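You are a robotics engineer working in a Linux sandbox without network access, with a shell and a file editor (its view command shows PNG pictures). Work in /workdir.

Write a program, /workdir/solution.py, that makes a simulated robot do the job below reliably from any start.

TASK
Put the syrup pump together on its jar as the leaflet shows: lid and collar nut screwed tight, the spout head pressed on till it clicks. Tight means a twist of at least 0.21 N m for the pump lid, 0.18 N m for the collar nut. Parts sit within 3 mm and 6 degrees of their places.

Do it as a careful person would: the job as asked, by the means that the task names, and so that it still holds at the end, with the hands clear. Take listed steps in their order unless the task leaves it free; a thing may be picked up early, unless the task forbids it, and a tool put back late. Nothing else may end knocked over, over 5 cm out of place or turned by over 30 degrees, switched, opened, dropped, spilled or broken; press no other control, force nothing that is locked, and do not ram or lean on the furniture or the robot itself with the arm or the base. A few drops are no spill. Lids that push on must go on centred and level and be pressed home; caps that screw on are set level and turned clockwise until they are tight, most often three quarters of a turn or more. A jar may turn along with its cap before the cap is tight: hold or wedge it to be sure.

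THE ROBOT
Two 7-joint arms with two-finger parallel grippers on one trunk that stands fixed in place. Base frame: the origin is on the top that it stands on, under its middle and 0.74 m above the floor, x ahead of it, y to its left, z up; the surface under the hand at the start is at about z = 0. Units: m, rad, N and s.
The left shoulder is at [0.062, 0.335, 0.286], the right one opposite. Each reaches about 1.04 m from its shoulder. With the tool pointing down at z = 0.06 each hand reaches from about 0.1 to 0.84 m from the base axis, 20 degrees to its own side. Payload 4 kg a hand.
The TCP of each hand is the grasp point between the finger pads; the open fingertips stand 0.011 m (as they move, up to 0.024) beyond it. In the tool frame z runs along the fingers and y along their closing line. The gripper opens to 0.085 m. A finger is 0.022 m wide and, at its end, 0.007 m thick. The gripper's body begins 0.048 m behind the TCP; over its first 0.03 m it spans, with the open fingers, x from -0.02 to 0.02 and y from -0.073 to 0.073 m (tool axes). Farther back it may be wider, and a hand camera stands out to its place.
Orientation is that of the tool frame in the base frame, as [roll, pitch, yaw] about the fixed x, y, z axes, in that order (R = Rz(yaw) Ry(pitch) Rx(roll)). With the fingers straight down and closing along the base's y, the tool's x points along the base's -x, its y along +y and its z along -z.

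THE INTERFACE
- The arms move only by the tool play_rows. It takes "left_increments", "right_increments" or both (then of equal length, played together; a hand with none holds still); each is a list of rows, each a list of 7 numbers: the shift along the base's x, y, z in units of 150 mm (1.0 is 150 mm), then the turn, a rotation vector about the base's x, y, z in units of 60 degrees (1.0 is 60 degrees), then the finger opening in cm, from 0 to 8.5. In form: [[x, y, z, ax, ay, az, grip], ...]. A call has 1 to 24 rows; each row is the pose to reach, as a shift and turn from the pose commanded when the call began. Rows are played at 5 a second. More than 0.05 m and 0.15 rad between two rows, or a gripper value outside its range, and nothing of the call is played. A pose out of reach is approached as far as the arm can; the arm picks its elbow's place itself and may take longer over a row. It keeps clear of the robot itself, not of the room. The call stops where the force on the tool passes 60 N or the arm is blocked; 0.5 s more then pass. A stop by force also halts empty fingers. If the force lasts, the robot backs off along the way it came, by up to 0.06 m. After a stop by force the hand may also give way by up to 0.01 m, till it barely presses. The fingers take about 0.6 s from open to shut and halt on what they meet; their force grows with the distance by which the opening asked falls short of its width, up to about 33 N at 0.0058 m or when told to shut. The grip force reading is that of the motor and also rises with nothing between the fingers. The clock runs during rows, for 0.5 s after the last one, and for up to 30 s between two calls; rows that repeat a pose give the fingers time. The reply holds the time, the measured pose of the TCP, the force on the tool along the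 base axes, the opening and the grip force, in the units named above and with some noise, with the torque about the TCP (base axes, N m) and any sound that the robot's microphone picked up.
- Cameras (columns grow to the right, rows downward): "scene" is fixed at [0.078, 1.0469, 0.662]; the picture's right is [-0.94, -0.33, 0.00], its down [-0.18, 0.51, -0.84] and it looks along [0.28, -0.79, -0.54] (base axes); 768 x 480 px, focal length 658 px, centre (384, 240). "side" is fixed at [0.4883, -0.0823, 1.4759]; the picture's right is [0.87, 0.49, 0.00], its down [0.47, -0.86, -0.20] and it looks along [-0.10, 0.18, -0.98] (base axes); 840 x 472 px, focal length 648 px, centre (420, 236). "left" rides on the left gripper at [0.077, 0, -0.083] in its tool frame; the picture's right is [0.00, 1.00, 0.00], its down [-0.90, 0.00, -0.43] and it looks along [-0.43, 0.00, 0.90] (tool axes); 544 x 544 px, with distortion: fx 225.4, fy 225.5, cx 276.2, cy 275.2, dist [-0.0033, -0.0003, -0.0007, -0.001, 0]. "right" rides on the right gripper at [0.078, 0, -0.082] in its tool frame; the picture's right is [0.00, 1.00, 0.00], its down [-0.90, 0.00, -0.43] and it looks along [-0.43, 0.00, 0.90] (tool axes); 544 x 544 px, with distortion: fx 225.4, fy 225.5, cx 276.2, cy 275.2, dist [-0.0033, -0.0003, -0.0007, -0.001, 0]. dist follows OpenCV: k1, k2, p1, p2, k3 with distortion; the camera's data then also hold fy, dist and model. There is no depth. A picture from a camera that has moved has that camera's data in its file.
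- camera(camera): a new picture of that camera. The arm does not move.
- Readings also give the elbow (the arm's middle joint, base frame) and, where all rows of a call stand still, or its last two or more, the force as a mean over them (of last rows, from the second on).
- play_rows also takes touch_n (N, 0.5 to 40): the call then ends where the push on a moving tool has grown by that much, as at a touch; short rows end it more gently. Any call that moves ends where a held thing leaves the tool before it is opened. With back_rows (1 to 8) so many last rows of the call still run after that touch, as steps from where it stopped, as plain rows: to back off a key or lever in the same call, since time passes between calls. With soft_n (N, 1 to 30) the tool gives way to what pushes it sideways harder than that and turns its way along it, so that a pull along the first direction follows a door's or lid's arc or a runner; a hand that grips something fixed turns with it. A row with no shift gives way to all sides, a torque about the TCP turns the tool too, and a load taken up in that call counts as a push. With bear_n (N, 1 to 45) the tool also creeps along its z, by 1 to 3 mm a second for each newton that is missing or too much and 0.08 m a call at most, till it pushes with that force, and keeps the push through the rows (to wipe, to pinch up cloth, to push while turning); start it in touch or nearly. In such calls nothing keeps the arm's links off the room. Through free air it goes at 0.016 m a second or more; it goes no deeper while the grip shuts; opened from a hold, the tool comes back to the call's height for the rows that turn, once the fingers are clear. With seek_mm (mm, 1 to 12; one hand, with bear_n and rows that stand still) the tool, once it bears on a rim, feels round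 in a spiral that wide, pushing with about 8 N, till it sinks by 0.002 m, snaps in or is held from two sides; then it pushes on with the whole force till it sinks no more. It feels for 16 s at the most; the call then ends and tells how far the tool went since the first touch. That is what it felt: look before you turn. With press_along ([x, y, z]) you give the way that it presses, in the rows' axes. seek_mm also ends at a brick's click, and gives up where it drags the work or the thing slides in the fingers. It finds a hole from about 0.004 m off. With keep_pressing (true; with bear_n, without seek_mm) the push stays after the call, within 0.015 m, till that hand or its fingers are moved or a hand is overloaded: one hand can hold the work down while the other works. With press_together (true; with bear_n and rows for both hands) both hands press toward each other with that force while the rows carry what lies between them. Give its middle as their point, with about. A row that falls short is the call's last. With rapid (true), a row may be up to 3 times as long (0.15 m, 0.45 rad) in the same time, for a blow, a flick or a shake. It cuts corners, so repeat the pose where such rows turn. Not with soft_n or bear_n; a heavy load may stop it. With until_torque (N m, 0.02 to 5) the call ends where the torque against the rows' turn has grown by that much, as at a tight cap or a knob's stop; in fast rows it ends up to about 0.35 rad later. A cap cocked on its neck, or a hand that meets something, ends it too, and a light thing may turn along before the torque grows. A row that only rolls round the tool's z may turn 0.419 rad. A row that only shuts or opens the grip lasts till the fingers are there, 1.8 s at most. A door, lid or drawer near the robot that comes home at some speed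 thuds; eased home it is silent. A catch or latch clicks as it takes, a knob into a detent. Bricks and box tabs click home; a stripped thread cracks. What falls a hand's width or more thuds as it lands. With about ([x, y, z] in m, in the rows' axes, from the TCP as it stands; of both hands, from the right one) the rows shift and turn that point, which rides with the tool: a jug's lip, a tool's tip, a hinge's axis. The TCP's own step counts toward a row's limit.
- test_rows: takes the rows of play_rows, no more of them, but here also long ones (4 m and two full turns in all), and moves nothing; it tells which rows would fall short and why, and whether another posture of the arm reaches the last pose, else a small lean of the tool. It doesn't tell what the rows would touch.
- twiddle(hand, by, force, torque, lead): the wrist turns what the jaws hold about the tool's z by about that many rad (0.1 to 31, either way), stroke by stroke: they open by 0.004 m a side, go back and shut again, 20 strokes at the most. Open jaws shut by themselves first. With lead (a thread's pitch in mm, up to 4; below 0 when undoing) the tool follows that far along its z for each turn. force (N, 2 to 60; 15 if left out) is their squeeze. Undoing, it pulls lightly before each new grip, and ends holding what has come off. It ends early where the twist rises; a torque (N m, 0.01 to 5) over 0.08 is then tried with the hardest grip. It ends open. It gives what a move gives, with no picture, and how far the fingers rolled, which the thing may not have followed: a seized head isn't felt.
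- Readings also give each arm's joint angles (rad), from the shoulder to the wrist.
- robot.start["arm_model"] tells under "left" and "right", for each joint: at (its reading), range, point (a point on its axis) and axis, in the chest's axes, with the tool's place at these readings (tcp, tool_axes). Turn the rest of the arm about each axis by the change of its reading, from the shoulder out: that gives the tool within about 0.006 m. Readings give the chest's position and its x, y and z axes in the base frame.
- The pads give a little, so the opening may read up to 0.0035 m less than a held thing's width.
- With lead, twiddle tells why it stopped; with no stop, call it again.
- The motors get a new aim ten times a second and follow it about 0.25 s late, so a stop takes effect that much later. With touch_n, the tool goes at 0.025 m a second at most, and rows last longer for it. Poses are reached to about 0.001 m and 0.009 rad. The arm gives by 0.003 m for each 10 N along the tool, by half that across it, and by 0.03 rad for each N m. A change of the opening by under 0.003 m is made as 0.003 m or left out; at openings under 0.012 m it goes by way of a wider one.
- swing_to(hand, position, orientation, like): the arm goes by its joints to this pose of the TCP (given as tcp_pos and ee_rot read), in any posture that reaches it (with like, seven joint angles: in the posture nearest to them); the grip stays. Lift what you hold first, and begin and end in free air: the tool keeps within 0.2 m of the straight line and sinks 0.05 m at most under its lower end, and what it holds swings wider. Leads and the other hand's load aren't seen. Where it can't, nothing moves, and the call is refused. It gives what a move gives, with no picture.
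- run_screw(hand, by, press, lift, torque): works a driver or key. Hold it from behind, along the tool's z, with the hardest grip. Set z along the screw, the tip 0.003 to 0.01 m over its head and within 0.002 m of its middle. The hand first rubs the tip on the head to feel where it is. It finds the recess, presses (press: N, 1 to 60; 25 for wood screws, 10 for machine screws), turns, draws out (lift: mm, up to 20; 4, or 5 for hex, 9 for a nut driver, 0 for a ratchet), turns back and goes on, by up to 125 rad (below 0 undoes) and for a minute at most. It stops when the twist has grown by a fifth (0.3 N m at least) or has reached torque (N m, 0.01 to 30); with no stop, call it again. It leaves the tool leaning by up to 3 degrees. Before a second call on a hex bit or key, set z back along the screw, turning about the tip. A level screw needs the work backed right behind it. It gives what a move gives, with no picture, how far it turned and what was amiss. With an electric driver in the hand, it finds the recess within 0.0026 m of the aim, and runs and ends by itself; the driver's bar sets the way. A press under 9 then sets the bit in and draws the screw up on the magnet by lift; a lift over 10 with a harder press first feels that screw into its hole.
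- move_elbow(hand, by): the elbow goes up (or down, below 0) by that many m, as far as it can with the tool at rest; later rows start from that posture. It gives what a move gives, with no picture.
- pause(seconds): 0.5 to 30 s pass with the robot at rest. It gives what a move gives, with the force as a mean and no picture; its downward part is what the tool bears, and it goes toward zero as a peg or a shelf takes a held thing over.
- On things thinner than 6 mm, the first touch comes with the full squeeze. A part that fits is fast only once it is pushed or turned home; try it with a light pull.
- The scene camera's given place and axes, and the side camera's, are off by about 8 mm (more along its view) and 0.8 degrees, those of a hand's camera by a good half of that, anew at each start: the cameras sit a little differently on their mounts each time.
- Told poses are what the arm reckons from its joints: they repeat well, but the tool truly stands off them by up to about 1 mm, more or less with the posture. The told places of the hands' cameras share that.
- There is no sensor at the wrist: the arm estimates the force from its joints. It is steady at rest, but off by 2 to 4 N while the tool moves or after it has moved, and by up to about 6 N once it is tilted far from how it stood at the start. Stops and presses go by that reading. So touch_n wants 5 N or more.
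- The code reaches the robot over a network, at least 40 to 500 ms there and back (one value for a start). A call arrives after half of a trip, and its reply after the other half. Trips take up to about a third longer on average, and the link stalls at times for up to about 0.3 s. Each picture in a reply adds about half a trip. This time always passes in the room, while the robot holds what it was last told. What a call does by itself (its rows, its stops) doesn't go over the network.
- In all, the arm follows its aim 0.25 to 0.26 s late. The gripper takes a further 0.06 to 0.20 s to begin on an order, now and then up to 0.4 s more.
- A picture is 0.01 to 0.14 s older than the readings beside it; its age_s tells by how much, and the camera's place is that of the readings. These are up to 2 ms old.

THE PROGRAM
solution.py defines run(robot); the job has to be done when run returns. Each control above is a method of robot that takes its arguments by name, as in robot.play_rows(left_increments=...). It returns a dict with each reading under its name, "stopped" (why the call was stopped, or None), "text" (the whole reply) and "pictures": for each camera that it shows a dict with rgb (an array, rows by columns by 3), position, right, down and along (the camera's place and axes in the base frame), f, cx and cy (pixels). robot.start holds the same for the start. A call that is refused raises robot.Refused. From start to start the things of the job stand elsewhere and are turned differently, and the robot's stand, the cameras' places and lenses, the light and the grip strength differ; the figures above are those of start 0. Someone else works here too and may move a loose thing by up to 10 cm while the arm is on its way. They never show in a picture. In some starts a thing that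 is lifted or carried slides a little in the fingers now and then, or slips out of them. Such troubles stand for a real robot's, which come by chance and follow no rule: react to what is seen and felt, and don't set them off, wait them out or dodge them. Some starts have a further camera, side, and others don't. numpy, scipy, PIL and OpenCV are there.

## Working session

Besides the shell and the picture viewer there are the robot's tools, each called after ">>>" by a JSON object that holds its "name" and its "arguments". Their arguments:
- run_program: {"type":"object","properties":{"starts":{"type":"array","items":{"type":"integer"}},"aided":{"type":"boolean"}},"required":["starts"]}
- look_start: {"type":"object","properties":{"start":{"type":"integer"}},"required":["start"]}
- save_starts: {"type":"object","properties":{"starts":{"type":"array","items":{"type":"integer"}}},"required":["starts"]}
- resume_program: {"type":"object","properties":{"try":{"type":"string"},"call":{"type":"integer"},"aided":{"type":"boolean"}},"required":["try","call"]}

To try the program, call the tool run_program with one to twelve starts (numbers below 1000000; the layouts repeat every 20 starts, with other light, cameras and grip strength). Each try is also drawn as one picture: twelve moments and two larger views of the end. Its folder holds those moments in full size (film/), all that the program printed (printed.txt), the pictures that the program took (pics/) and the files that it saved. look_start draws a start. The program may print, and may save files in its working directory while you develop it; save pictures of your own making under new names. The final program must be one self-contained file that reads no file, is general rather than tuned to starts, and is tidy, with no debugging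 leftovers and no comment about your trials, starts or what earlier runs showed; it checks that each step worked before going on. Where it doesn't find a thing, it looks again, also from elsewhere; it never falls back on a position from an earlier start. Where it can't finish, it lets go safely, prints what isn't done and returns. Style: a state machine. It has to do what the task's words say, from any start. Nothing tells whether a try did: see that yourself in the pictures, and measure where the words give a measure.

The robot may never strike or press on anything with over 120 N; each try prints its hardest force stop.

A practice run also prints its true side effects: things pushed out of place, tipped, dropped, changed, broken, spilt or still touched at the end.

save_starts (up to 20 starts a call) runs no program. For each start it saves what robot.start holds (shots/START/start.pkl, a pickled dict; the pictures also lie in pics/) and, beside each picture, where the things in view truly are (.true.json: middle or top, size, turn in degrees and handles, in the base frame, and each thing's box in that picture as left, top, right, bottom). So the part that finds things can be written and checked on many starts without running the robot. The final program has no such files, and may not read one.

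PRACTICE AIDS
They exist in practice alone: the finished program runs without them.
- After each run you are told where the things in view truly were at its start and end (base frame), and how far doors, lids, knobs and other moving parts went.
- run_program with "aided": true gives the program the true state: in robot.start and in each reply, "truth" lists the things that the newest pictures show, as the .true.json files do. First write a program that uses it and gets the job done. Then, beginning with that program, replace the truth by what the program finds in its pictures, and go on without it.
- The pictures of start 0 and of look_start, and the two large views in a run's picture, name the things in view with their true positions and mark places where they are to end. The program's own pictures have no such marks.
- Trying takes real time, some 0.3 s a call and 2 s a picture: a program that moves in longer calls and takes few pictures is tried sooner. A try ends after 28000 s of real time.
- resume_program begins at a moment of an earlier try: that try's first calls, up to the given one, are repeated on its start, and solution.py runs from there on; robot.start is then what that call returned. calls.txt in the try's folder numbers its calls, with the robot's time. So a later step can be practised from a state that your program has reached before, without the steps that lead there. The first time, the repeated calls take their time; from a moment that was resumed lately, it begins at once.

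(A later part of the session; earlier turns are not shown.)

```bash
cd /workdir; ls; wc -l src/*.py; cat src/80_job.py
```

```text
build.py
dev
pics
runs
shots
solution.py
src
start0
view
   131 src/10_geometry.py
   148 src/15_shapes.py
   159 src/20_parts.py
   210 src/30_arm.py
   240 src/40_planner.py
   180 src/50_vision.py
   173 src/60_finding.py
   111 src/65_eyes.py
   171 src/70_holds.py
   430 src/80_job.py
  1953 total


# ----------------------------------------------------------------------------
# The job: each state is a method that does one step, checks it and returns the next state
# ----------------------------------------------------------------------------

SURVEY_STATIONS = [(0.36, 0.22), (0.33, 0.20), (0.38, 0.24), (0.30, 0.20)]
SURVEY_HEIGHT = 0.36
MAX_SETBACKS, MAX_PLANS, MAX_SEARCHES = 8, 20, 3
FREE_TURN, MOST_TURN = 8.7, 10.6
TIGHT_TORQUE = 0.42


class Job:
    """plan is the move in hand, and inside the pose of the held part in the tool's frame."""

    def __init__(self, robot):
        self.rig = Rig(robot)
        self.world = World(self.rig.arms)
        self.planner = Planner(self.rig, self.world)
        self.chooser = Chooser(self.planner)
        self.eyes = Eyes(self.rig, self.world)
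        self.done, self.driven, self.counts, self.turned = [], set(), Counter(), Counter()
        self.plan, self.inside, self.label_read = None, None, False

    def run(self):
        state = self.survey
        while state:
            try:
                state = state()
            except Setback as setback:
                print(f"{state.__name__}: {setback}")
                state = self.recover if self.count("setbacks") <= MAX_SETBACKS else self.finish

    @property
    def part(self):
        """The part whose turn it is."""
        return STEPS[min(len(self.done), len(STEPS) - 1)]

    def count(self, what):
        """Count one more of something for the present step, and give the sum."""
        self.counts[what, self.part] += 1
        return self.counts[what, self.part]

    # ---- Looking round

    def survey(self):
        """Look at the whole top with both hands, each turned four ways."""
        views, first = [], self.world.top is None
        for arm in reversed(self.rig.arms):
            side, shots = np.sign(arm.base[1]), []
            unwind = -np.sign(arm.joints[6] * arm.axes[6, 2])
            arm.order = FULL_OPENING
            for quarter, (x, y) in enumerate(SURVEY_STATIONS):
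                station = shift(x, side * y, SURVEY_HEIGHT) @ turn(z=unwind * quarter * np.pi / 2) @ POINT_DOWN
                try:
                    self.planner.try_in_turn([(arm, station)], tidy=not first)
                except NoWay:
                    continue
                shots.append(self.eyes.shoot(arm))
            views += self.eyes.develop(arm, shots or [self.eyes.shoot(arm)])
        self.eyes.update(views)
        self.label_read = False
        if first and any(thing not in self.world.poses for thing in THINGS):
            return self.search
        loose = self.part in self.world.poses and self.part not in self.world.stacked
        return self.check if loose and self.on_axis(self.world.poses[self.part]) else self.choose

    def search(self):
        """Look for what is missing from closer by, all over the top."""
        round_ = self.count("searches")
        if round_ > MAX_SEARCHES:
            return self.finish
        views = []
        for spot in top_grid(self.world.top + [(0.14 + 0.06 * round_, 0.06 + 0.06 * round_), (-0.1, -0.05)], 0.27).reshape(-1, 3):
            yaws = SPINS[::3]
            poses = np.array([pose_of(spot + UP * height) @ turn(z=yaw) @ POINT_DOWN for height in (0.28, 0.35) for yaw in yaws])
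            try:
                arm = self.planner.visit(self.rig.arms, poses, np.tile(np.cos(yaws - 2.4 * (round_ + len(views))), 2))
            except NoWay:
                continue
            views.append(self.eyes.look(arm))
        self.eyes.update(views, keep=True)
        return self.choose

    def read_label(self):
        """The spout is to point a quarter turn from the jar's label, so look at the jar from all round."""
        jar, views = self.world.poses[JAR], []
        for bearing in np.array([0, 4, 2, 6, 1, 5, 3, 7]) * np.pi / 4:
            choices = [(bearing + aside, distance, height) for aside in (0, 0.3, -0.3)
                       for distance, height in ((0.15, 0.14), (0.13, 0.2), (0.2, 0.26))]
            poses = np.array([pose_of(jar[:3, 3] + heading(angle) * distance + UP * height) @ turn(z=angle + np.pi) @ POINT_DOWN
                              for angle, distance, height in choices])
            try:
                arm = self.planner.visit(self.rig.arms, poses, [abs(angle - bearing) + 5 * height for angle, _, height in choices])
            except NoWay:
                continue
            views.append(self.eyes.look(arm))
            self.confirm(JAR, views[-1:])
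            facing = label_bearing(views, self.world.poses[JAR])
            if facing is not None:
                self.world.put(JAR, pose_of(self.world.poses[JAR][:3, 3]) @ turn(z=facing + np.pi / 2))
                break
        else:
            print("the jar's label could not be seen, so the spout may point another way than in the leaflet")
        self.label_read = True
        return self.choose

    def confirm(self, thing, views):
        """Refit a thing that should be in view, and give how far that moved it."""
        before = self.world.poses[thing]
        score, pose = self.eyes.refind(thing, views)
        if score < LIKELY:
            self.eyes.misses.append((thing, before))
            raise Setback(f"the {thing.name} is not where it was")
        self.world.put(thing, pose)
        return length(transform(pose, thing.corners) - transform(before, thing.corners)).max()

    # ---- Taking a part

    def choose(self):
        """Decide what to take next, with which hand and by which hold."""
        part = self.part
        if len(self.done) == len(STEPS) or self.count("plans") > MAX_PLANS:
            return self.finish
        if JAR not in self.world.poses or part not in self.world.poses:
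            return self.search
        if part is SPOUT and not self.label_read:
            return self.read_label
        if part in self.world.stacked and (part in self.driven or part not in DRIVEN):
            return self.check
        self.plan = self.chooser.to_drive(part) if part in self.world.stacked else self.chooser.to_build(part)
        return self.approach

    @property
    def grasp(self):
        """The tool pose of the planned hold."""
        return self.world.poses[self.plan.part] @ self.plan.hold.pose

    def approach(self):
        """Bring the hand over the part, and go on only if two looks agree on where it is."""
        _, part, arm, hold, target, _ = self.plan
        thing, grasp = JAR if part in self.world.stacked else part, self.grasp
        later = [] if target is None else [shift(z=rise) @ target @ hold.pose for rise in (0, 0.12)]
        arm.order = hold.width + PLAY
        hovers = [grasp @ shift(x, y, -0.07) for x, y in ((-0.035, 0), (-0.02, 0.03), (-0.02, -0.03), (0, 0))]
        hovers = [hover for hover in hovers
                  if self.planner.hand_clearance(between(grasp @ BACK_OFF, hover, 3), arm.order).min() > 0.012]
        hovers = [*self.eyes.rank_sights(arm, hovers, thing)[:2], grasp @ BACK_OFF]
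        try:
            self.planner.park(self.rig.other(arm), [grasp, *later])
            self.planner.try_in_turn([(arm, hover) for hover in hovers], then=[grasp @ BACK_OFF, grasp])
        except NoWay:
            self.chooser.shunned.append((arm, grasp))
            return self.choose
        views = [self.eyes.look(arm)]
        if self.confirm(thing, views) > 0.005:
            return self.choose
        self.rig.insist(self.rig.glide(arm, self.grasp @ BACK_OFF, self.grasp @ shift(z=-0.035)))
        views.append(self.eyes.look(arm))
        if self.confirm(thing, views) > 0.0025 or self.planner.hand_clearance(self.grasp[None], arm.order)[0] < -0.001:
            return self.choose
        return self.grip

    def grip(self):
        """Feel the way in, shut the fingers and check the width."""
        _, part, arm, hold, target, _ = self.plan
        self.rig.insist(self.rig.glide(arm, self.grasp @ shift(z=-0.03)))
        self.rig.glide(arm, self.grasp, step=0.005, touch_n=10)
        arrived = length(gap(arm.pose, self.grasp)[0]) < 0.003
        if arrived:
            self.rig.set_fingers(arm, 0)
        if not (arrived and self.holding()):
            self.chooser.shunned.append((arm, self.grasp))
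            self.let_go()
            raise Setback(f"the fingers did not get hold of the {part.name}")
        if target is None:
            return self.press if part is SPOUT else self.screw
        self.world.take(part)
        self.take_up(inverse(hold.pose))
        return self.lift

    def holding(self):
        return -0.005 < self.plan.arm.opening - self.plan.hold.width < 0.003

    def take_up(self, inside):
        """Note where the held part sits in the tool's frame."""
        points = transform(inside, self.plan.part.cloud[::2])
        self.inside, self.plan.arm.load = inside, np.column_stack([points, np.full(len(points), 0.003)])

    def look_at_load(self):
        """Take a view, and see that the part is still in the fingers and how it sits there."""
        view = self.eyes.look(self.plan.arm)
        if not self.holding():
            raise Setback(f"the {self.plan.part.name} slipped out of the fingers")
        if self.plan.part not in IN_BORE:
            self.take_up(fit_held(self.plan.part, view, self.inside))
        view.block(view.free, [transform(view.tool @ self.inside, hull) for hull in self.plan.part.hulls])
        return view

    def lift(self):
        """Lift the part clear of where it lay."""
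        arm = self.plan.arm
        rise = max(0.02, self.over_pump() - self.foot_height()) if self.on_axis(arm.pose @ self.inside) else 0.02
        self.rig.insist(self.rig.glide(arm, shift(z=rise) @ arm.aim))
        return self.align if self.plan.final else self.set_down

    def on_axis(self, pose, within=0.015):
        return JAR in self.world.poses and length((pose - self.world.poses[JAR])[:2, 3]) < within

    def over_pump(self):
        return self.world.pump().height + 0.012

    def set_down(self):
        """Put the part down in the open."""
        _, part, arm, _, target, _ = self.plan
        down = target @ inverse(self.inside)
        self.planner.park(self.rig.other(arm), [down])
        self.planner.travel(arm, shift(z=0.03) @ down, then=[down, down @ BACK_OFF])
        self.look_at_load()
        self.rig.insist(self.rig.glide(arm, shift(z=0.02) @ target @ inverse(self.inside)))
        self.lower(shift(z=-0.003) @ target @ inverse(self.inside))
        self.world.put(part, target)
        self.let_go()
        return self.choose

    # ---- Building it in

    def tool_for(self, height):
        """The tool pose that holds the part upright on the pump's axis, with its foot at that height."""
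        jar, part = self.world.poses[JAR], self.plan.part
        spin = 0.0 if part is SPOUT else yaw_of(self.plan.target @ self.plan.hold.pose @ self.inside) - yaw_of(jar)
        return jar @ shift(z=height) @ turn(z=spin) @ inverse(self.inside)

    def align(self):
        """Measure the pump and the held part with the same camera, and bring the part over its place."""
        _, part, arm, _, _, _ = self.plan
        if self.count("plans") > MAX_PLANS:
            return self.finish
        over, low = self.tool_for(self.over_pump()), self.tool_for(part.release)
        self.planner.park(self.rig.other(arm), [over, low])
        beside = [moved(over, heading(angle) * distance + UP * 0.02) for angle in SPINS[::3] for distance in (0.05, 0.11)]
        beside = [pose for pose in beside
                  if self.planner.hand_clearance(between(over, pose, 4), arm.opening, arm.load).min() > 0.006]
        sights = self.eyes.rank_sights(arm, beside, JAR, [(part, self.inside)])
        self.planner.try_in_turn([(arm, pose) for pose in [*sights[:3], over]], then=[over, low, low @ BACK_OFF])
        views = []
        for tolerance, lower in ((0.005, 0), (0.002, 0.005)):
            views.append(self.look_at_load())
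            if self.confirm(JAR, views) > tolerance:
                return self.align
            self.rig.insist(self.rig.glide(arm, self.tool_for(self.over_pump() - lower)))
        return self.insert

    def lower(self, goal):
        """Feel the way down to the goal, as far as the fingers stay clear."""
        arm = self.plan.arm
        path = between(arm.aim, goal, 80)
        blocked = self.planner.hand_clearance(path, arm.opening + 0.004) < 0.0005
        self.rig.glide(arm, path[max(0, np.argmax(np.r_[blocked, True]) - 1)], step=0.004, touch_n=8)
        if not self.holding():
            raise Setback(f"the {self.plan.part.name} slipped out of the fingers")

    def foot_height(self):
        return (self.plan.arm.pose @ self.inside)[2, 3]

    def insert(self):
        """Lower the part into its place; if it stands too high, feel round for the way in, or measure again."""
        _, part, arm, _, _, _ = self.plan
        highest = part.release + 0.001
        self.lower(self.tool_for(part.landing - 0.003))
        if self.foot_height() > highest:
            self.lower(self.tool_for(part.landing - 0.003))
        if self.foot_height() > highest and self.count("jams") > 1:
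            self.rig.stay(arm, 3, bear_n=8, seek_mm=4, press_along=[0, 0, -1])
            self.lower(shift(z=part.landing - 0.003 - self.foot_height()) @ arm.aim)
        if self.foot_height() <= highest:
            self.world.stack(part, shift(z=part.landing))
            self.inside, arm.load = None, NO_LOAD
            return self.press if part is SPOUT else self.release
        print(f"insert: the {part.name} stands {1000 * (self.foot_height() - part.landing):.0f} mm high")
        self.rig.insist(self.rig.glide(arm, shift(z=self.over_pump() - self.foot_height()) @ arm.aim))
        if self.counts["jams", part] % 3 == 0:
            raise Setback(f"the {part.name} does not go into its place")
        return self.align

    def press(self):
        """Press the spout head on, harder and harder, till it clicks."""
        arm = self.plan.arm
        for force in (15, 25, 35, 45, 45):
            if "snap" in self.rig.stay(arm, 6, bear_n=force, press_along=[0, 0, -1])["text"]:
                break
        self.driven.add(SPOUT)
        return self.release

    def release(self):
        self.let_go()
        return self.check

    def let_go(self):
        """Open the fingers and draw the hand back along them."""
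        arm = self.plan.arm
        self.rig.glide(arm, arm.pose)
        self.rig.set_fingers(arm, self.plan.hold.width + PLAY)
        self.inside, arm.load = None, NO_LOAD
        self.rig.glide(arm, arm.aim @ BACK_OFF)

    def screw(self):
        """Turn the part clockwise, stroke by stroke, till two fresh grips in a row meet the tightening torque."""
        _, part, arm, hold, _, _ = self.plan
        stops, limit = 0, max(MOST_TURN, self.turned[part] + 1)
        while stops < 2:
            if self.turned[part] > limit or self.count("strokes") > 60:
                raise Setback(f"the {part.name} does not get tight")
            if self.free_roll(1) + self.free_roll(-1) < 0.5:
                self.chooser.shunned.append((arm, arm.pose))
                raise Setback(f"the {arm.name} arm has no room to turn the {part.name}")
            careful = stops or self.turned[part] > FREE_TURN - 0.1
            angle = min(self.free_roll(1), 0.5 if careful else FREE_TURN - self.turned[part])
            went, stopped = self.twist(angle, 0.022 if careful else 0.14) if angle > 0.05 else (0, False)
            self.turned[part] += went
            stops = (stops + 1 if went < 0.2 else 1) if stopped else 0
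            if stops == 1 or stops == 0 and self.free_roll(1) < 0.3:
                self.regrip(min(self.free_roll(-1), max(0.6, limit - self.turned[part] - self.free_roll(1))))
        self.driven.add(part)
        return self.release

    def free_roll(self, sense):
        """How far the hand can roll about its own axis, clockwise (1) or back (-1)."""
        arm, planner = self.plan.arm, self.planner
        path = np.array([arm.aim @ turn(z=sense * ROW_TURN * row) for row in range(1, ROWS_PER_CALL + 1)])
        joints = planner.follow(arm, arm.joints[None], path[None])[0][0]
        good = ((arm.slack(joints) > min(0.2, arm.slack(arm.joints) - 0.02))
                & (planner.arm_clearance(arm, joints) > min(0.03, planner.arm_clearance(arm, arm.joints[None])[0] - 0.003))
                & (planner.hand_clearance(path, self.plan.hold.width + PLAY, skip=[JAR, *self.world.stacked]) > 0.008))
        return ROW_TURN * np.argmin(np.r_[good, False])

    def twist(self, angle, step):
        """One stroke, pressing down so that the jar stays; gives how far it went and whether the torque stopped it."""
        arm = self.plan.arm
        start, rows = arm.pose, int(np.ceil(angle / step - 1e-6))
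        _, reply = self.rig.play(arm, [arm.aim @ turn(z=angle * row / rows) for row in range(1, rows + 1)],
                                 bear_n=10, until_torque=TIGHT_TORQUE)
        return wrap(yaw_of(start) - yaw_of(arm.pose) - 2) + 2, "torque" in (reply["stopped"] or "")

    def regrip(self, back):
        """Open, roll back round the pump's axis and grip again."""
        _, part, arm, hold, _, _ = self.plan
        self.rig.glide(arm, arm.pose)
        self.rig.set_fingers(arm, hold.width + PLAY)
        foot = part.landing - (part.landing - part.seat) * min(1, self.turned[part] / (3 * np.pi))
        start = self.world.poses[JAR] @ shift(z=foot) @ hold.pose
        start = start @ turn(z=wrap(yaw_of(start) - yaw_of(arm.aim)))
        self.rig.play(arm, [start @ turn(z=-angle) for angle in np.linspace(0, back, 2 + int(back / 0.3))])
        self.rig.set_fingers(arm, 0)
        if not self.holding():
            raise Setback(f"the fingers did not shut on the {part.name}")

    def check(self):
        """See that the part sits where it should; if it does not, it is to be driven home or put in anew."""
        part, views = self.part, []
        height = part.seat if part in self.driven else part.landing
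        self.world.stack(part, shift(z=height))
        for attempt in range(3):
            at_hand = attempt == 0 and part not in IN_BORE and self.plan and self.on_axis(self.plan.arm.pose, 0.09)
            views.append(self.eyes.look(self.plan.arm) if at_hand else self.look_at_pump(2.1 * attempt))
            self.confirm(JAR, views)
            score, place = self.eyes.find_on_pump(part, height, views)
            offset, rotation = gap(shift(z=height), place)
            in_place = length(offset) < 0.003 and length(rotation[:3 if part is SPOUT else 2]) < 5 * DEGREE
            if part is BARREL:
                self.look_at_pump(0, True)
            if part in IN_BORE or score > LIKELY + 0.1 and in_place:
                if part in self.driven or part not in DRIVEN:
                    self.done.append(part)
                return self.choose
        print(f"check: the {part.name} is not in its place")
        if score > LIKELY and (part in self.driven or self.turned[part]):
            self.driven.discard(part)
            return self.choose
        self.driven.discard(part)
        self.world.take(part)
        if score < LIKELY:
            return self.survey
        self.world.put(part, self.world.poses[JAR] @ place)
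        return self.choose

    def look_at_pump(self, bearing, bore=False):
        """A view from above the pump, with the camera toward a bearing; for a part in the bore, straight down it."""
        top = self.world.poses[JAR] @ shift(z=self.world.pump().height + 0.05)
        aside = shift(-0.077, 0, 0.02) if self.part in IN_BORE or bore else np.eye(4)
        poses = np.array([top @ turn(z=spin) @ POINT_DOWN @ aside for spin in SPINS[::2]])
        arms = [self.plan.arm] if self.plan else self.rig.arms
        return self.eyes.look(self.planner.visit(arms, poses, np.cos(SPINS[::2] - bearing) * (bearing > 0)))

    # ---- When things go wrong

    def recover(self):
        """Set down what is still held, draw the hand back and take a fresh look."""
        held = self.inside is not None and self.holding()
        if held and self.count("set-downs") < 4:
            plan = self.chooser.to_set_down(self.plan, self.inside)
            if plan:
                self.plan = plan
                self.set_down()
        fell_in = self.inside is not None and self.plan.part in IN_BORE and self.on_axis(self.plan.arm.pose, 0.04)
        self.empty_hand()
        return self.check if fell_in else self.survey

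    def empty_hand(self):
        """Let go, but of a carried part only once it is as low as it will go."""
        if self.inside is not None and self.holding():
            self.lower(shift(z=-0.5) @ self.plan.arm.aim)
        if self.plan and self.plan.arm.order == 0:
            self.let_go()

    def finish(self):
        """Take the hands clear and say what, if anything, is not done."""
        for step in (self.empty_hand, *[partial(self.planner.park, arm) for arm in self.rig.arms]):
            try:
                step()
            except Setback as setback:
                print(f"finish: {setback}")
        missing = [part.name for part in STEPS if part not in self.done]
        print("not done: " + ", ".join(missing) if missing else "the pump is put together")
        return None


def run(robot):
    Job(robot).run()
```

```bash
cd /workdir; cat src/10_geometry.py src/15_shapes.py src/20_parts.py
```

```text
from collections import Counter, namedtuple
from functools import partial
from itertools import islice

import cv2
import numpy as np
from scipy import ndimage
from scipy.spatial.transform import Rotation

# ----------------------------------------------------------------------------
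# Geometry: a pose is a 4 x 4 matrix; lengths are in metres, angles in radians
# ----------------------------------------------------------------------------

UP = np.array([0.0, 0.0, 1.0])
DEGREE = np.pi / 180
inverse = np.linalg.inv


class Setback(Exception):
    """A step did not work out; the state machine takes a fresh look and tries again."""


def length(v):
    return np.linalg.norm(v, axis=-1)


def unit(v):
    v = np.asarray(v, float)
    return v / np.maximum(length(v), 1e-12)[..., None]


def wrap(angle):
    return (angle + np.pi) % (2 * np.pi) - np.pi


def heading(angle):
    return np.stack([np.cos(angle), np.sin(angle), np.zeros_like(angle, float)], axis=-1)


def pose_of(position=(0, 0, 0), axes=np.eye(3)):
    pose = np.eye(4)
    pose[:3, :3], pose[:3, 3] = axes, position
    return pose


def shift(x=0.0, y=0.0, z=0.0):
    return pose_of((x, y, z))


def turn(x=0.0, y=0.0, z=0.0):
    return pose_of(axes=Rotation.from_rotvec((x, y, z)).as_matrix())


def pose_along(position, axis):
    """A pose whose z is the given axis and whose y is level."""
    z = unit(axis)
    y = unit(np.cross(UP, z)) if abs(z[2]) < 0.999999 else np.array([0.0, 1.0, 0.0])
    return pose_of(position, np.column_stack([np.cross(y, z), y, z]))


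def yaw_of(pose):
    return np.arctan2(pose[1, 0], pose[0, 0])


def lean_of(pose):
    return np.arccos(np.clip(pose[2, 2], -1, 1))


def transform(pose, points):
    return np.asarray(points) @ pose[:3, :3].T + pose[:3, 3]


def transform_all(poses, points):
    """The points as each pose of a stack places them."""
    return points @ np.swapaxes(poses[:, :3, :3], 1, 2) + poses[:, None, :3, 3]


def gap(start, end):
    """The shift and the rotation vector that lead from one pose (or stack of poses) to another."""
    rotation = end[..., :3, :3] @ np.swapaxes(start[..., :3, :3], -1, -2)
    return end[..., :3, 3] - start[..., :3, 3], Rotation.from_matrix(rotation).as_rotvec()


def moved(pose, offset, rotation=(0, 0, 0)):
    return pose_of(pose[:3, 3] + offset, Rotation.from_rotvec(rotation).as_matrix() @ pose[:3, :3])


def between(start, end, count):
    """Evenly spaced poses after start, up to and with end."""
    offset, rotation = gap(start, end)
    share = np.arange(1, count + 1)[:, None] / count
    poses = np.tile(np.eye(4), (count, 1, 1))
    poses[:, :3, 3] = start[:3, 3] + share * offset
    poses[:, :3, :3] = Rotation.from_rotvec(share * rotation).as_matrix() @ start[:3, :3]
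    return poses


POINT_DOWN = turn(y=np.pi)


class Cylinder:
    """A solid cylinder that stands on the origin of a pose, along its z."""

    def __init__(self, pose, radius, low, high):
        self.pose, self.into, self.radius, self.low, self.high = pose, inverse(pose), radius, low, high

    def hull(self):
        around = self.radius * heading(np.arange(16) * np.pi / 8)
        return transform(self.pose, np.vstack([around + UP * self.low, around + UP * self.high]))

    def distance(self, points):
        local = transform(self.into, points)
        radial = np.hypot(local[..., 0], local[..., 1]) - self.radius
        axial = np.maximum(self.low - local[..., 2], local[..., 2] - self.high)
        outside = np.hypot(np.maximum(radial, 0), np.maximum(axial, 0))
        return outside + np.minimum(np.maximum(radial, axial), 0)


class Box:
    """A solid box between two corners, in the axes of a pose."""

    def __init__(self, pose, low, high):
        self.pose, self.into, self.low, self.high = pose, inverse(pose), np.array(low), np.array(high)

    def hull(self):
        return transform(self.pose, np.where(list(np.ndindex(2, 2, 2)), self.high, self.low))

    def distance(self, points):
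        local = transform(self.into, points)
        beyond = np.maximum(self.low - local, local - self.high)
        return length(np.maximum(beyond, 0)) + np.minimum(beyond.max(axis=-1), 0)


# ----------------------------------------------------------------------------
# Shapes as a camera sees them. edges(eye, spacing) gives points and tangents on the lines that
# may show, and hides(points, eye) tells which points lie behind the shape. skin holds points on
# its surface, hulls convex bodies that cover it, and solids the same for keeping clear of it.
# ----------------------------------------------------------------------------

def circle(radius, height, count):
    out = heading((np.arange(count) + 0.5) * 2 * np.pi / count)
    return out * radius + UP * height, np.cross(UP, out)


def line(start, end, spacing):
    count = int(np.clip(length(end - start) / spacing, 1, 40))
    share = (np.arange(count)[:, None] + 0.5) / count
    return start + share * (end - start), np.tile(unit(end - start), (count, 1))


def joined(pieces):
    return [np.concatenate(item) for item in zip(*pieces)]


SPHERE = np.vstack([circle(np.sin(angle), np.cos(angle), 8)[0] for angle in np.arange(5) * np.pi / 4])


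class Lathe:
    """A turned body; its outline's (radius, height) corners, in mm, run up the outside and down the bore."""

    def __init__(self, outline, pose=np.eye(4)):
        self.outline, self.pose, self.into = outline, pose, inverse(pose)
        self.corners = np.array(outline, float) / 1000
        self.runs = np.roll(self.corners, -1, axis=0) - self.corners
        drums = [(max(r, r + dr), z, z + dz) for (r, z), (dr, dz) in zip(self.corners, self.runs) if dz > 0]
        middles = self.corners + self.runs / 2
        areas = np.cumsum(middles[:, 0] * length(self.runs))
        spots = np.interp((np.arange(60) + 0.5) / 60, np.r_[0, areas / areas[-1]], np.arange(len(areas) + 1))
        radius, height = (self.corners[spots.astype(int)] + self.runs[spots.astype(int)] * (spots % 1)[:, None]).T
        self.skin = transform(pose, heading(2.4 * np.arange(60)) * radius[:, None] + UP * height[:, None])
        self.solids = [Cylinder(pose, *drum) for drum in drums]
        self.hulls = [solid.hull() for solid in self.solids]

    def edges(self, eye, spacing):
        eye = transform(self.into, eye)
        pieces = [circle(r, z, int(np.clip(2 * np.pi * r / spacing, 8, 100))) for r, z in self.corners if r > 0]
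        for (r, z), (dr, dz) in zip(self.corners, self.runs):
            graze = (r + dr / dz * (eye[2] - z)) / (length(eye[:2]) + 1e-9) if dz > spacing / 2 else 1
            if abs(graze) < 1:
                for out in heading(np.arctan2(eye[1], eye[0]) + np.arccos(graze) * np.array([-1, 1])):
                    pieces.append(line(out * r + UP * z, out * (r + dr) + UP * (z + dz), spacing))
        points, tangents = joined(pieces)
        return transform(self.pose, points), tangents @ self.pose[:3, :3].T

    def hides(self, points, eye):
        points = transform(self.into, points)
        rays = unit(transform(self.into, eye) - points)
        rise = np.where(np.abs(rays[:, 2:]) < 1e-4, 1e-4, rays[:, 2:])
        (r, z), (dr, dz) = self.corners.T, self.runs.T
        first, more = (z - points[:, 2:]) / rise, dz / rise
        flat, lean, away = [np.sum(a[:, :2] * b[:, :2], axis=1)[:, None]
                            for a, b in ((rays, rays), (rays, points), (points, points))]
        a = flat * more ** 2 - dr ** 2 + 1e-18
        b = (lean + flat * first) * more - r * dr
        discriminant = b ** 2 - a * (away + 2 * lean * first + flat * first ** 2 - r ** 2)
        share = (np.sqrt(np.abs(discriminant)) * np.array([-1, 1])[:, None, None] - b) / a
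        return ((discriminant > 0) & (share > 0) & (share < 1) & (first + share * more > 0.0003)).any(axis=(0, 2))


class Globe:
    """A mirror ball that rests on the origin: beside its rim it shows the line where it mirrors the horizon."""

    def __init__(self, radius):
        self.radius = radius / 1000
        self.centre = UP * self.radius
        self.skin = self.centre + 0.45 * self.radius * np.vstack([np.eye(3), -np.eye(3)])
        self.hulls = [self.centre + self.radius * SPHERE]
        self.solids = [Cylinder(np.eye(4), self.radius, 0, 2 * self.radius)]

    def edges(self, eye, spacing):
        towards = unit(eye - self.centre)
        around, onward = circle(1, 0, int(np.clip(2 * np.pi * self.radius / spacing, 12, 60)))
        axes = pose_along(self.centre, towards)[:3, :3]
        normals = unit(towards + around)
        return joined([(self.centre + self.radius * around @ axes.T, onward @ axes.T),
                       (self.centre + self.radius * normals, unit(np.cross(np.cross(normals, onward), normals)))])

    def hides(self, points, eye):
        rays, towards = unit(eye - points), self.centre - points
        return (np.sum(rays * towards, axis=1) > 0) & (length(np.cross(rays, towards)) < 0.97 * self.radius)


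class Wire:
    """A round wire or tube of a radius, along a course of points; both in mm."""

    def __init__(self, course, radius):
        self.course, self.radius = np.array(course, float) / 1000, radius / 1000
        self.marks = np.r_[0, np.cumsum(length(np.diff(self.course, axis=0)))]
        self.core, self.skin = self.sample(1.5 * self.radius)[0], self.sample(self.marks[-1] / 40)[0]
        self.hulls = [(self.skin[:, None] + self.radius * np.vstack([np.eye(3), -np.eye(3)])).reshape(-1, 3)]
        self.solids = [Box(np.eye(4), self.hulls[0].min(axis=0), self.hulls[0].max(axis=0))]

    def sample(self, spacing):
        marks = np.arange(spacing / 2, self.marks[-1], spacing)
        points = np.column_stack([np.interp(marks, self.marks, axis) for axis in self.course.T])
        return points, unit(np.diff(self.course, axis=0))[np.searchsorted(self.marks, marks) - 1]

    def edges(self, eye, spacing):
        points, tangents = self.sample(max(spacing, self.marks[-1] / 150))
        aside = self.radius * unit(np.cross(tangents, eye - points))
        return np.vstack([points + aside, points - aside]), np.vstack([tangents, tangents])

    def hides(self, points, eye):
        rays = unit(eye - points)
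        ahead = rays @ self.core.T - np.sum(rays * points, axis=1)[:, None]
        apart = np.sum(self.core ** 2, axis=1) - 2 * points @ self.core.T + np.sum(points ** 2, axis=1)[:, None]
        return ((ahead > self.radius) & (apart - ahead ** 2 < (0.95 * self.radius) ** 2)).any(axis=1)


class Lines:
    """Straight edges, as pairs of ends in mm; they hide nothing."""

    def __init__(self, ends):
        self.ends = np.array(ends, float) / 1000
        self.skin = self.ends.reshape(-1, 3)
        self.hulls, self.solids = [self.skin], []

    def edges(self, eye, spacing):
        return joined([line(start, end, spacing) for start, end in self.ends])

    def hides(self, points, eye):
        return np.zeros(len(points), bool)


class Panel(Lines):
    """A flat rectangle, given by its corners in turn."""

    def __init__(self, corners):
        super().__init__(list(zip(corners, corners[1:] + corners[:1])))
        self.origin, self.sides = self.ends[0, 0], self.ends[:2, 1] - self.ends[:2, 0]
        self.skin = self.origin + (np.array(list(np.ndindex(9, 7))) + 0.5) / (9, 7) @ self.sides
        axes = np.vstack([self.sides, unit(np.cross(*self.sides))])
        self.into = inverse(axes)
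        self.solids = [Box(pose_of(self.origin, unit(axes).T), (0, 0, -0.008), (*length(self.sides), 0))]

    def hides(self, points, eye):
        points, eye = (points - self.origin) @ self.into, (eye - self.origin) @ self.into
        crossing = points[:, :2] + (eye[:2] - points[:, :2]) * points[:, 2:] / (points[:, 2:] - eye[2] + 1e-12)
        return (points[:, 2] * np.sign(eye[2]) < -0.001) & (np.abs(crossing - 0.5) < 0.5).all(axis=1)


# ----------------------------------------------------------------------------
# The things of the job. A thing's frame has its origin in the middle of its foot, z up as it is built in.
# Dimensions in this table are in mm and degrees.
# ----------------------------------------------------------------------------

class Thing:
    """Something to find and keep clear of.

    Its first shape is its main body, which has the colour and is twice size wide.
    rests are the ways in which it can lie, as roll and pitch. clarity is the share of its
    edges and colour that a picture can show: polished steel mirrors the top and shows little.
    """

    def __init__(self, name, colour, size, shapes, rests=((0, 0),), solids=(), clarity=0.72):
        self.name, self.colour, self.size, self.shapes, self.clarity = name, colour, size / 1000, shapes, clarity
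        self.rests = [turn(y=pitch * DEGREE) @ turn(x=roll * DEGREE) for roll, pitch in rests]
        self.solids = solids or [solid for shape in shapes for solid in shape.solids]
        self.hulls = [hull for shape in shapes for hull in shape.hulls]
        self.corners, self.cloud = np.vstack(self.hulls), np.vstack([shape.skin for shape in shapes])
        coloured = [shapes[0], *[shape for shape in shapes[1:] if isinstance(shape, Wire)]]
        self.skin = np.vstack([shape.skin for shape in coloured])
        self.body = np.vstack([hull for shape in coloured for hull in shape.hulls])
        self.round = all(isinstance(shape, (Lathe, Globe)) for shape in shapes)
        self.centre = shapes[0].skin.mean(axis=0) * (UP if self.round else 1)
        self.height, self.reach = self.corners[:, 2].max(), length(self.corners - self.centre).max()

    def resting(self, attitude, spot):
        """The pose in which it rests in that attitude, with its centre over the spot."""
        lowest = transform(attitude, self.corners)[:, 2].min()
        return pose_of(spot - transform(attitude, self.centre) * (1, 1, 0) - UP * lowest) @ attitude


class Part(Thing):
    """A part of the pump.

    grips are the width and height of the places to pinch it, the best first. The heights of its foot over
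    the top are: release, the highest at which to let go; landing, where it comes to rest; seat, when it is home.
    """

    def __init__(self, *looks, grips, release, seat, landing=None, **more):
        super().__init__(*looks, **more)
        self.grips = np.array(grips) / 1000
        self.release, self.seat, self.landing = release / 1000, seat / 1000, (landing or seat) / 1000


def spring_course():
    turns = np.linspace(0, 9, 217)
    return heading(2 * np.pi * turns) * 9.2 + UP * np.interp(turns, (0, 1, 8, 9), (1.1, 2.4, 42.6, 43.9))[:, None]


def peg(x, radius, top, bore=0):
    return Lathe([(radius, 8), (radius, top), (bore, top), (bore, 8)], shift(x / 1000))


def on_sheet(x, up):
    """A point of the leaflet's sloping sheet, which faces -y."""
    return x, up * np.cos(60 * DEGREE) - 96, up * np.sin(60 * DEGREE) + 1


JAR = Thing("syrup jar", "grey", 54,
            [Lathe([(0, 0), (65, 0), (66, 12), (54, 18), (54, 115), (52.5, 115), (52.5, 8), (0, 8)])])
RACK = Thing("drain rack", "green", 35,
             [*[Panel([(-110, -35, z), (110, -35, z), (110, 35, z), (-110, 35, z)]) for z in (8, 0)],
              peg(85, 12, 54, 6), peg(25, 15, 20, 11.5), peg(-30, 7, 22), peg(-85, 9, 20, 5)])
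RACK_SOCKET = shift(0.025, 0, 0.008)
LEAFLET = Thing("leaflet", "white", 100,
                [Panel([on_sheet(-210, 0), on_sheet(210, 0), on_sheet(210, 305), on_sheet(-210, 305)]),
                 Lines([(on_sheet(x, 9), on_sheet(x, 272)) for x in (-101.5, 0, 101.5)]
                       + [(on_sheet(-203, up), on_sheet(203, up)) for up in (96.5, 184.5, 272)])], clarity=0.62)
LEAFLET.solids.append(Box(np.eye(4), (-0.21, 0.045, 0), (0.21, 0.1, 0.24)))

LID = Part("pump lid", "grey", 58,
           [Lathe([(57, 0), (58, 13.3), (25.8, 13.3), (25.8, 27.3), (18.1, 27.3), (18.1, 43.3),
                   (15.2, 43.3), (15.2, 11), (55, 11), (55, 0)])],
           rests=[(0, 0), (0, 180), (0, 143)], clarity=0.82, grips=[(51.6, 21), (36.2, 36)], release=113, landing=111, seat=105)
BARREL = Part("pump barrel", "white", 15,
              [Lathe([(5, 0), (5, 53.3), (14.1, 63.7), (14.1, 130.3), (18.1, 130.3), (18.1, 139),
                      (12.2, 139), (11, 136), (11, 68), (3, 68), (3, 0)])],
              rests=[(0, 85), (0, 180)], grips=[(28.2, 112), (28.2, 96), (28.2, 80)], release=72, seat=18)
BALL = Part("valve ball", "grey", 6, [Globe(7)], clarity=0.52, grips=[(14, 7)], release=163, seat=84)
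SPRING = Part("pump spring", "grey", 10, [Wire(spring_course(), 0.9)], solids=[Cylinder(np.eye(4), 0.0101, 0, 0.045)],
              rests=[(0, 0), (0, 90)], clarity=0.56, grips=[(20.2, 36), (20.2, 26)], release=146, seat=86)
PLUNGER = Part("pump plunger", "black", 9,
               [Lathe([(0, 0), (10.3, 0), (10.3, 15.5), (0, 15.5)]), Lathe([(5, 15.5), (5, 89), (3.4, 92.3), (0, 92.3), (0, 15.5)])],
               rests=[(0, 0), (0, 93)], clarity=0.37, grips=[(10, 78), (10, 60)], release=135, seat=131)
BUSH = Part("guide bush", "blue", 15,
            [Lathe([(10.3, 0), (10.3, 8.1), (16.9, 8.1), (16.9, 11.3), (8.9, 11.3), (8.9, 25), (5.4, 25.3), (5.4, 0)])],
            rests=[(0, 0), (0, 180), (0, 120), (0, 51)], grips=[(17.8, 19), (33.8, 9.7), (20.6, 1.5)], release=151, seat=149)
NUT = Part("collar nut", "black", 25, [Lathe([(25.3, 0), (25.3, 27.3), (9.9, 27.3), (9.9, 23.4), (20.5, 23.4), (20.5, 0)])],
           rests=[(0, 0), (0, 180), (0, 90)], grips=[(50.6, 22), (50.6, 12)], release=147, landing=145, seat=140)
RING = Part("portion ring", "yellow", 12, [Lathe([(11.8, 0), (11.8, 16.2), (5.4, 16.2), (5.4, 0)])],
            rests=[(0, 0), (0, 90)], grips=[(23.6, 8)], release=200, seat=174)
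SPOUT = Part("spout head", "red", 19,
             [Lathe([(16.5, 0), (18.9, 2.2), (18.9, 21.8), (16, 26.3), (0, 26.3), (0, 13), (5, 13), (5, 0)]),
              Wire([(19, 0, 17.2), (71, 0, 16.8), (78.6, 0, 8)], 4.9)],
             rests=[(0, 0), (180, 0), (90, 10), (-90, 10)], grips=[(37.8, 15)], release=221, landing=219, seat=210)

STEPS = [LID, BARREL, BALL, SPRING, PLUNGER, BUSH, NUT, RING, SPOUT]
DRIVEN, IN_BORE = (LID, NUT, SPOUT), (BALL, SPRING)
THINGS = [JAR, LEAFLET, LID, RACK, NUT, BARREL, SPOUT, BUSH, RING, PLUNGER, SPRING, BALL]


class World:
    """Where things are thought to be. stacked holds the parts on the jar, each with its pose on it."""

    FAR = 0.14

    def __init__(self, arms):
        self.poses, self.stacked = {}, {}
        self.posts = [Cylinder(pose_of(arm.base), 0.05, 0, 0.30) for arm in arms] + [
            Cylinder(np.eye(4), 0.055, 0, 0.1), Box(np.eye(4), (-0.1, -0.04, 0.07), (0.085, 0.04, 0.115)),
            Cylinder(shift(z=0.1) @ turn(y=-15 * DEGREE), 0.03, 0, 1.0)]
        self.top = None
        self.walls = [(np.array([1, 0, 0]), 0.6), (np.array([0, -1, 0]), 0.45)]

    def put(self, thing, pose):
        self.poses[thing] = pose
        if thing is JAR:
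            self.poses.update({part: pose @ place for part, place in self.stacked.items()})

    def take(self, thing):
        self.poses.pop(thing, None)
        self.stacked.pop(thing, None)

    def stack(self, part, place):
        self.stacked[part] = place
        self.put(JAR, self.poses[JAR])

    def pump(self):
        """The jar with the turned parts that show on it, as one thing."""
        shapes = [Lathe(shape.outline, place) for part, place in self.stacked.items()
                  for shape in part.shapes if isinstance(shape, Lathe)]
        return Thing(JAR.name, JAR.colour, 1000 * JAR.size, JAR.shapes + shapes)

    def others(self, thing):
        """The things that may stand in front of it, with their poses."""
        own = [thing, *self.stacked] if thing is JAR else [thing]
        return [(other, pose) for other, pose in self.poses.items() if other not in own]

    def place_wall(self):
        """The room's wall runs along the edge of the top that the leaflet turns its back to."""
        back = self.poses[LEAFLET][:3, 1]
        normal = np.sign(back) * (np.abs(back) == np.abs(back).max())
        self.walls = [(normal, (self.top @ normal[:2]).max())]

    def distance(self, points, skip=(), top=True):
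        """How far each point is from the nearest thing, up to FAR."""
        flat = points.reshape(-1, 3)
        room = np.min([*[post.distance(flat) for post in self.posts],
                       *[limit - flat @ normal for normal, limit in self.walls]], axis=0)
        room = np.minimum(room, np.minimum(flat[:, 2], self.FAR) if top else self.FAR)
        for thing, pose in self.poses.items():
            near = np.flatnonzero(length(flat - transform(pose, thing.centre)) < thing.reach + np.maximum(room, 0))
            if thing not in skip and len(near):
                local = transform(inverse(pose), flat[near])
                room[near] = np.min([room[near], *[solid.distance(local) for solid in thing.solids]], axis=0)
        return room.reshape(points.shape[:-1])
```

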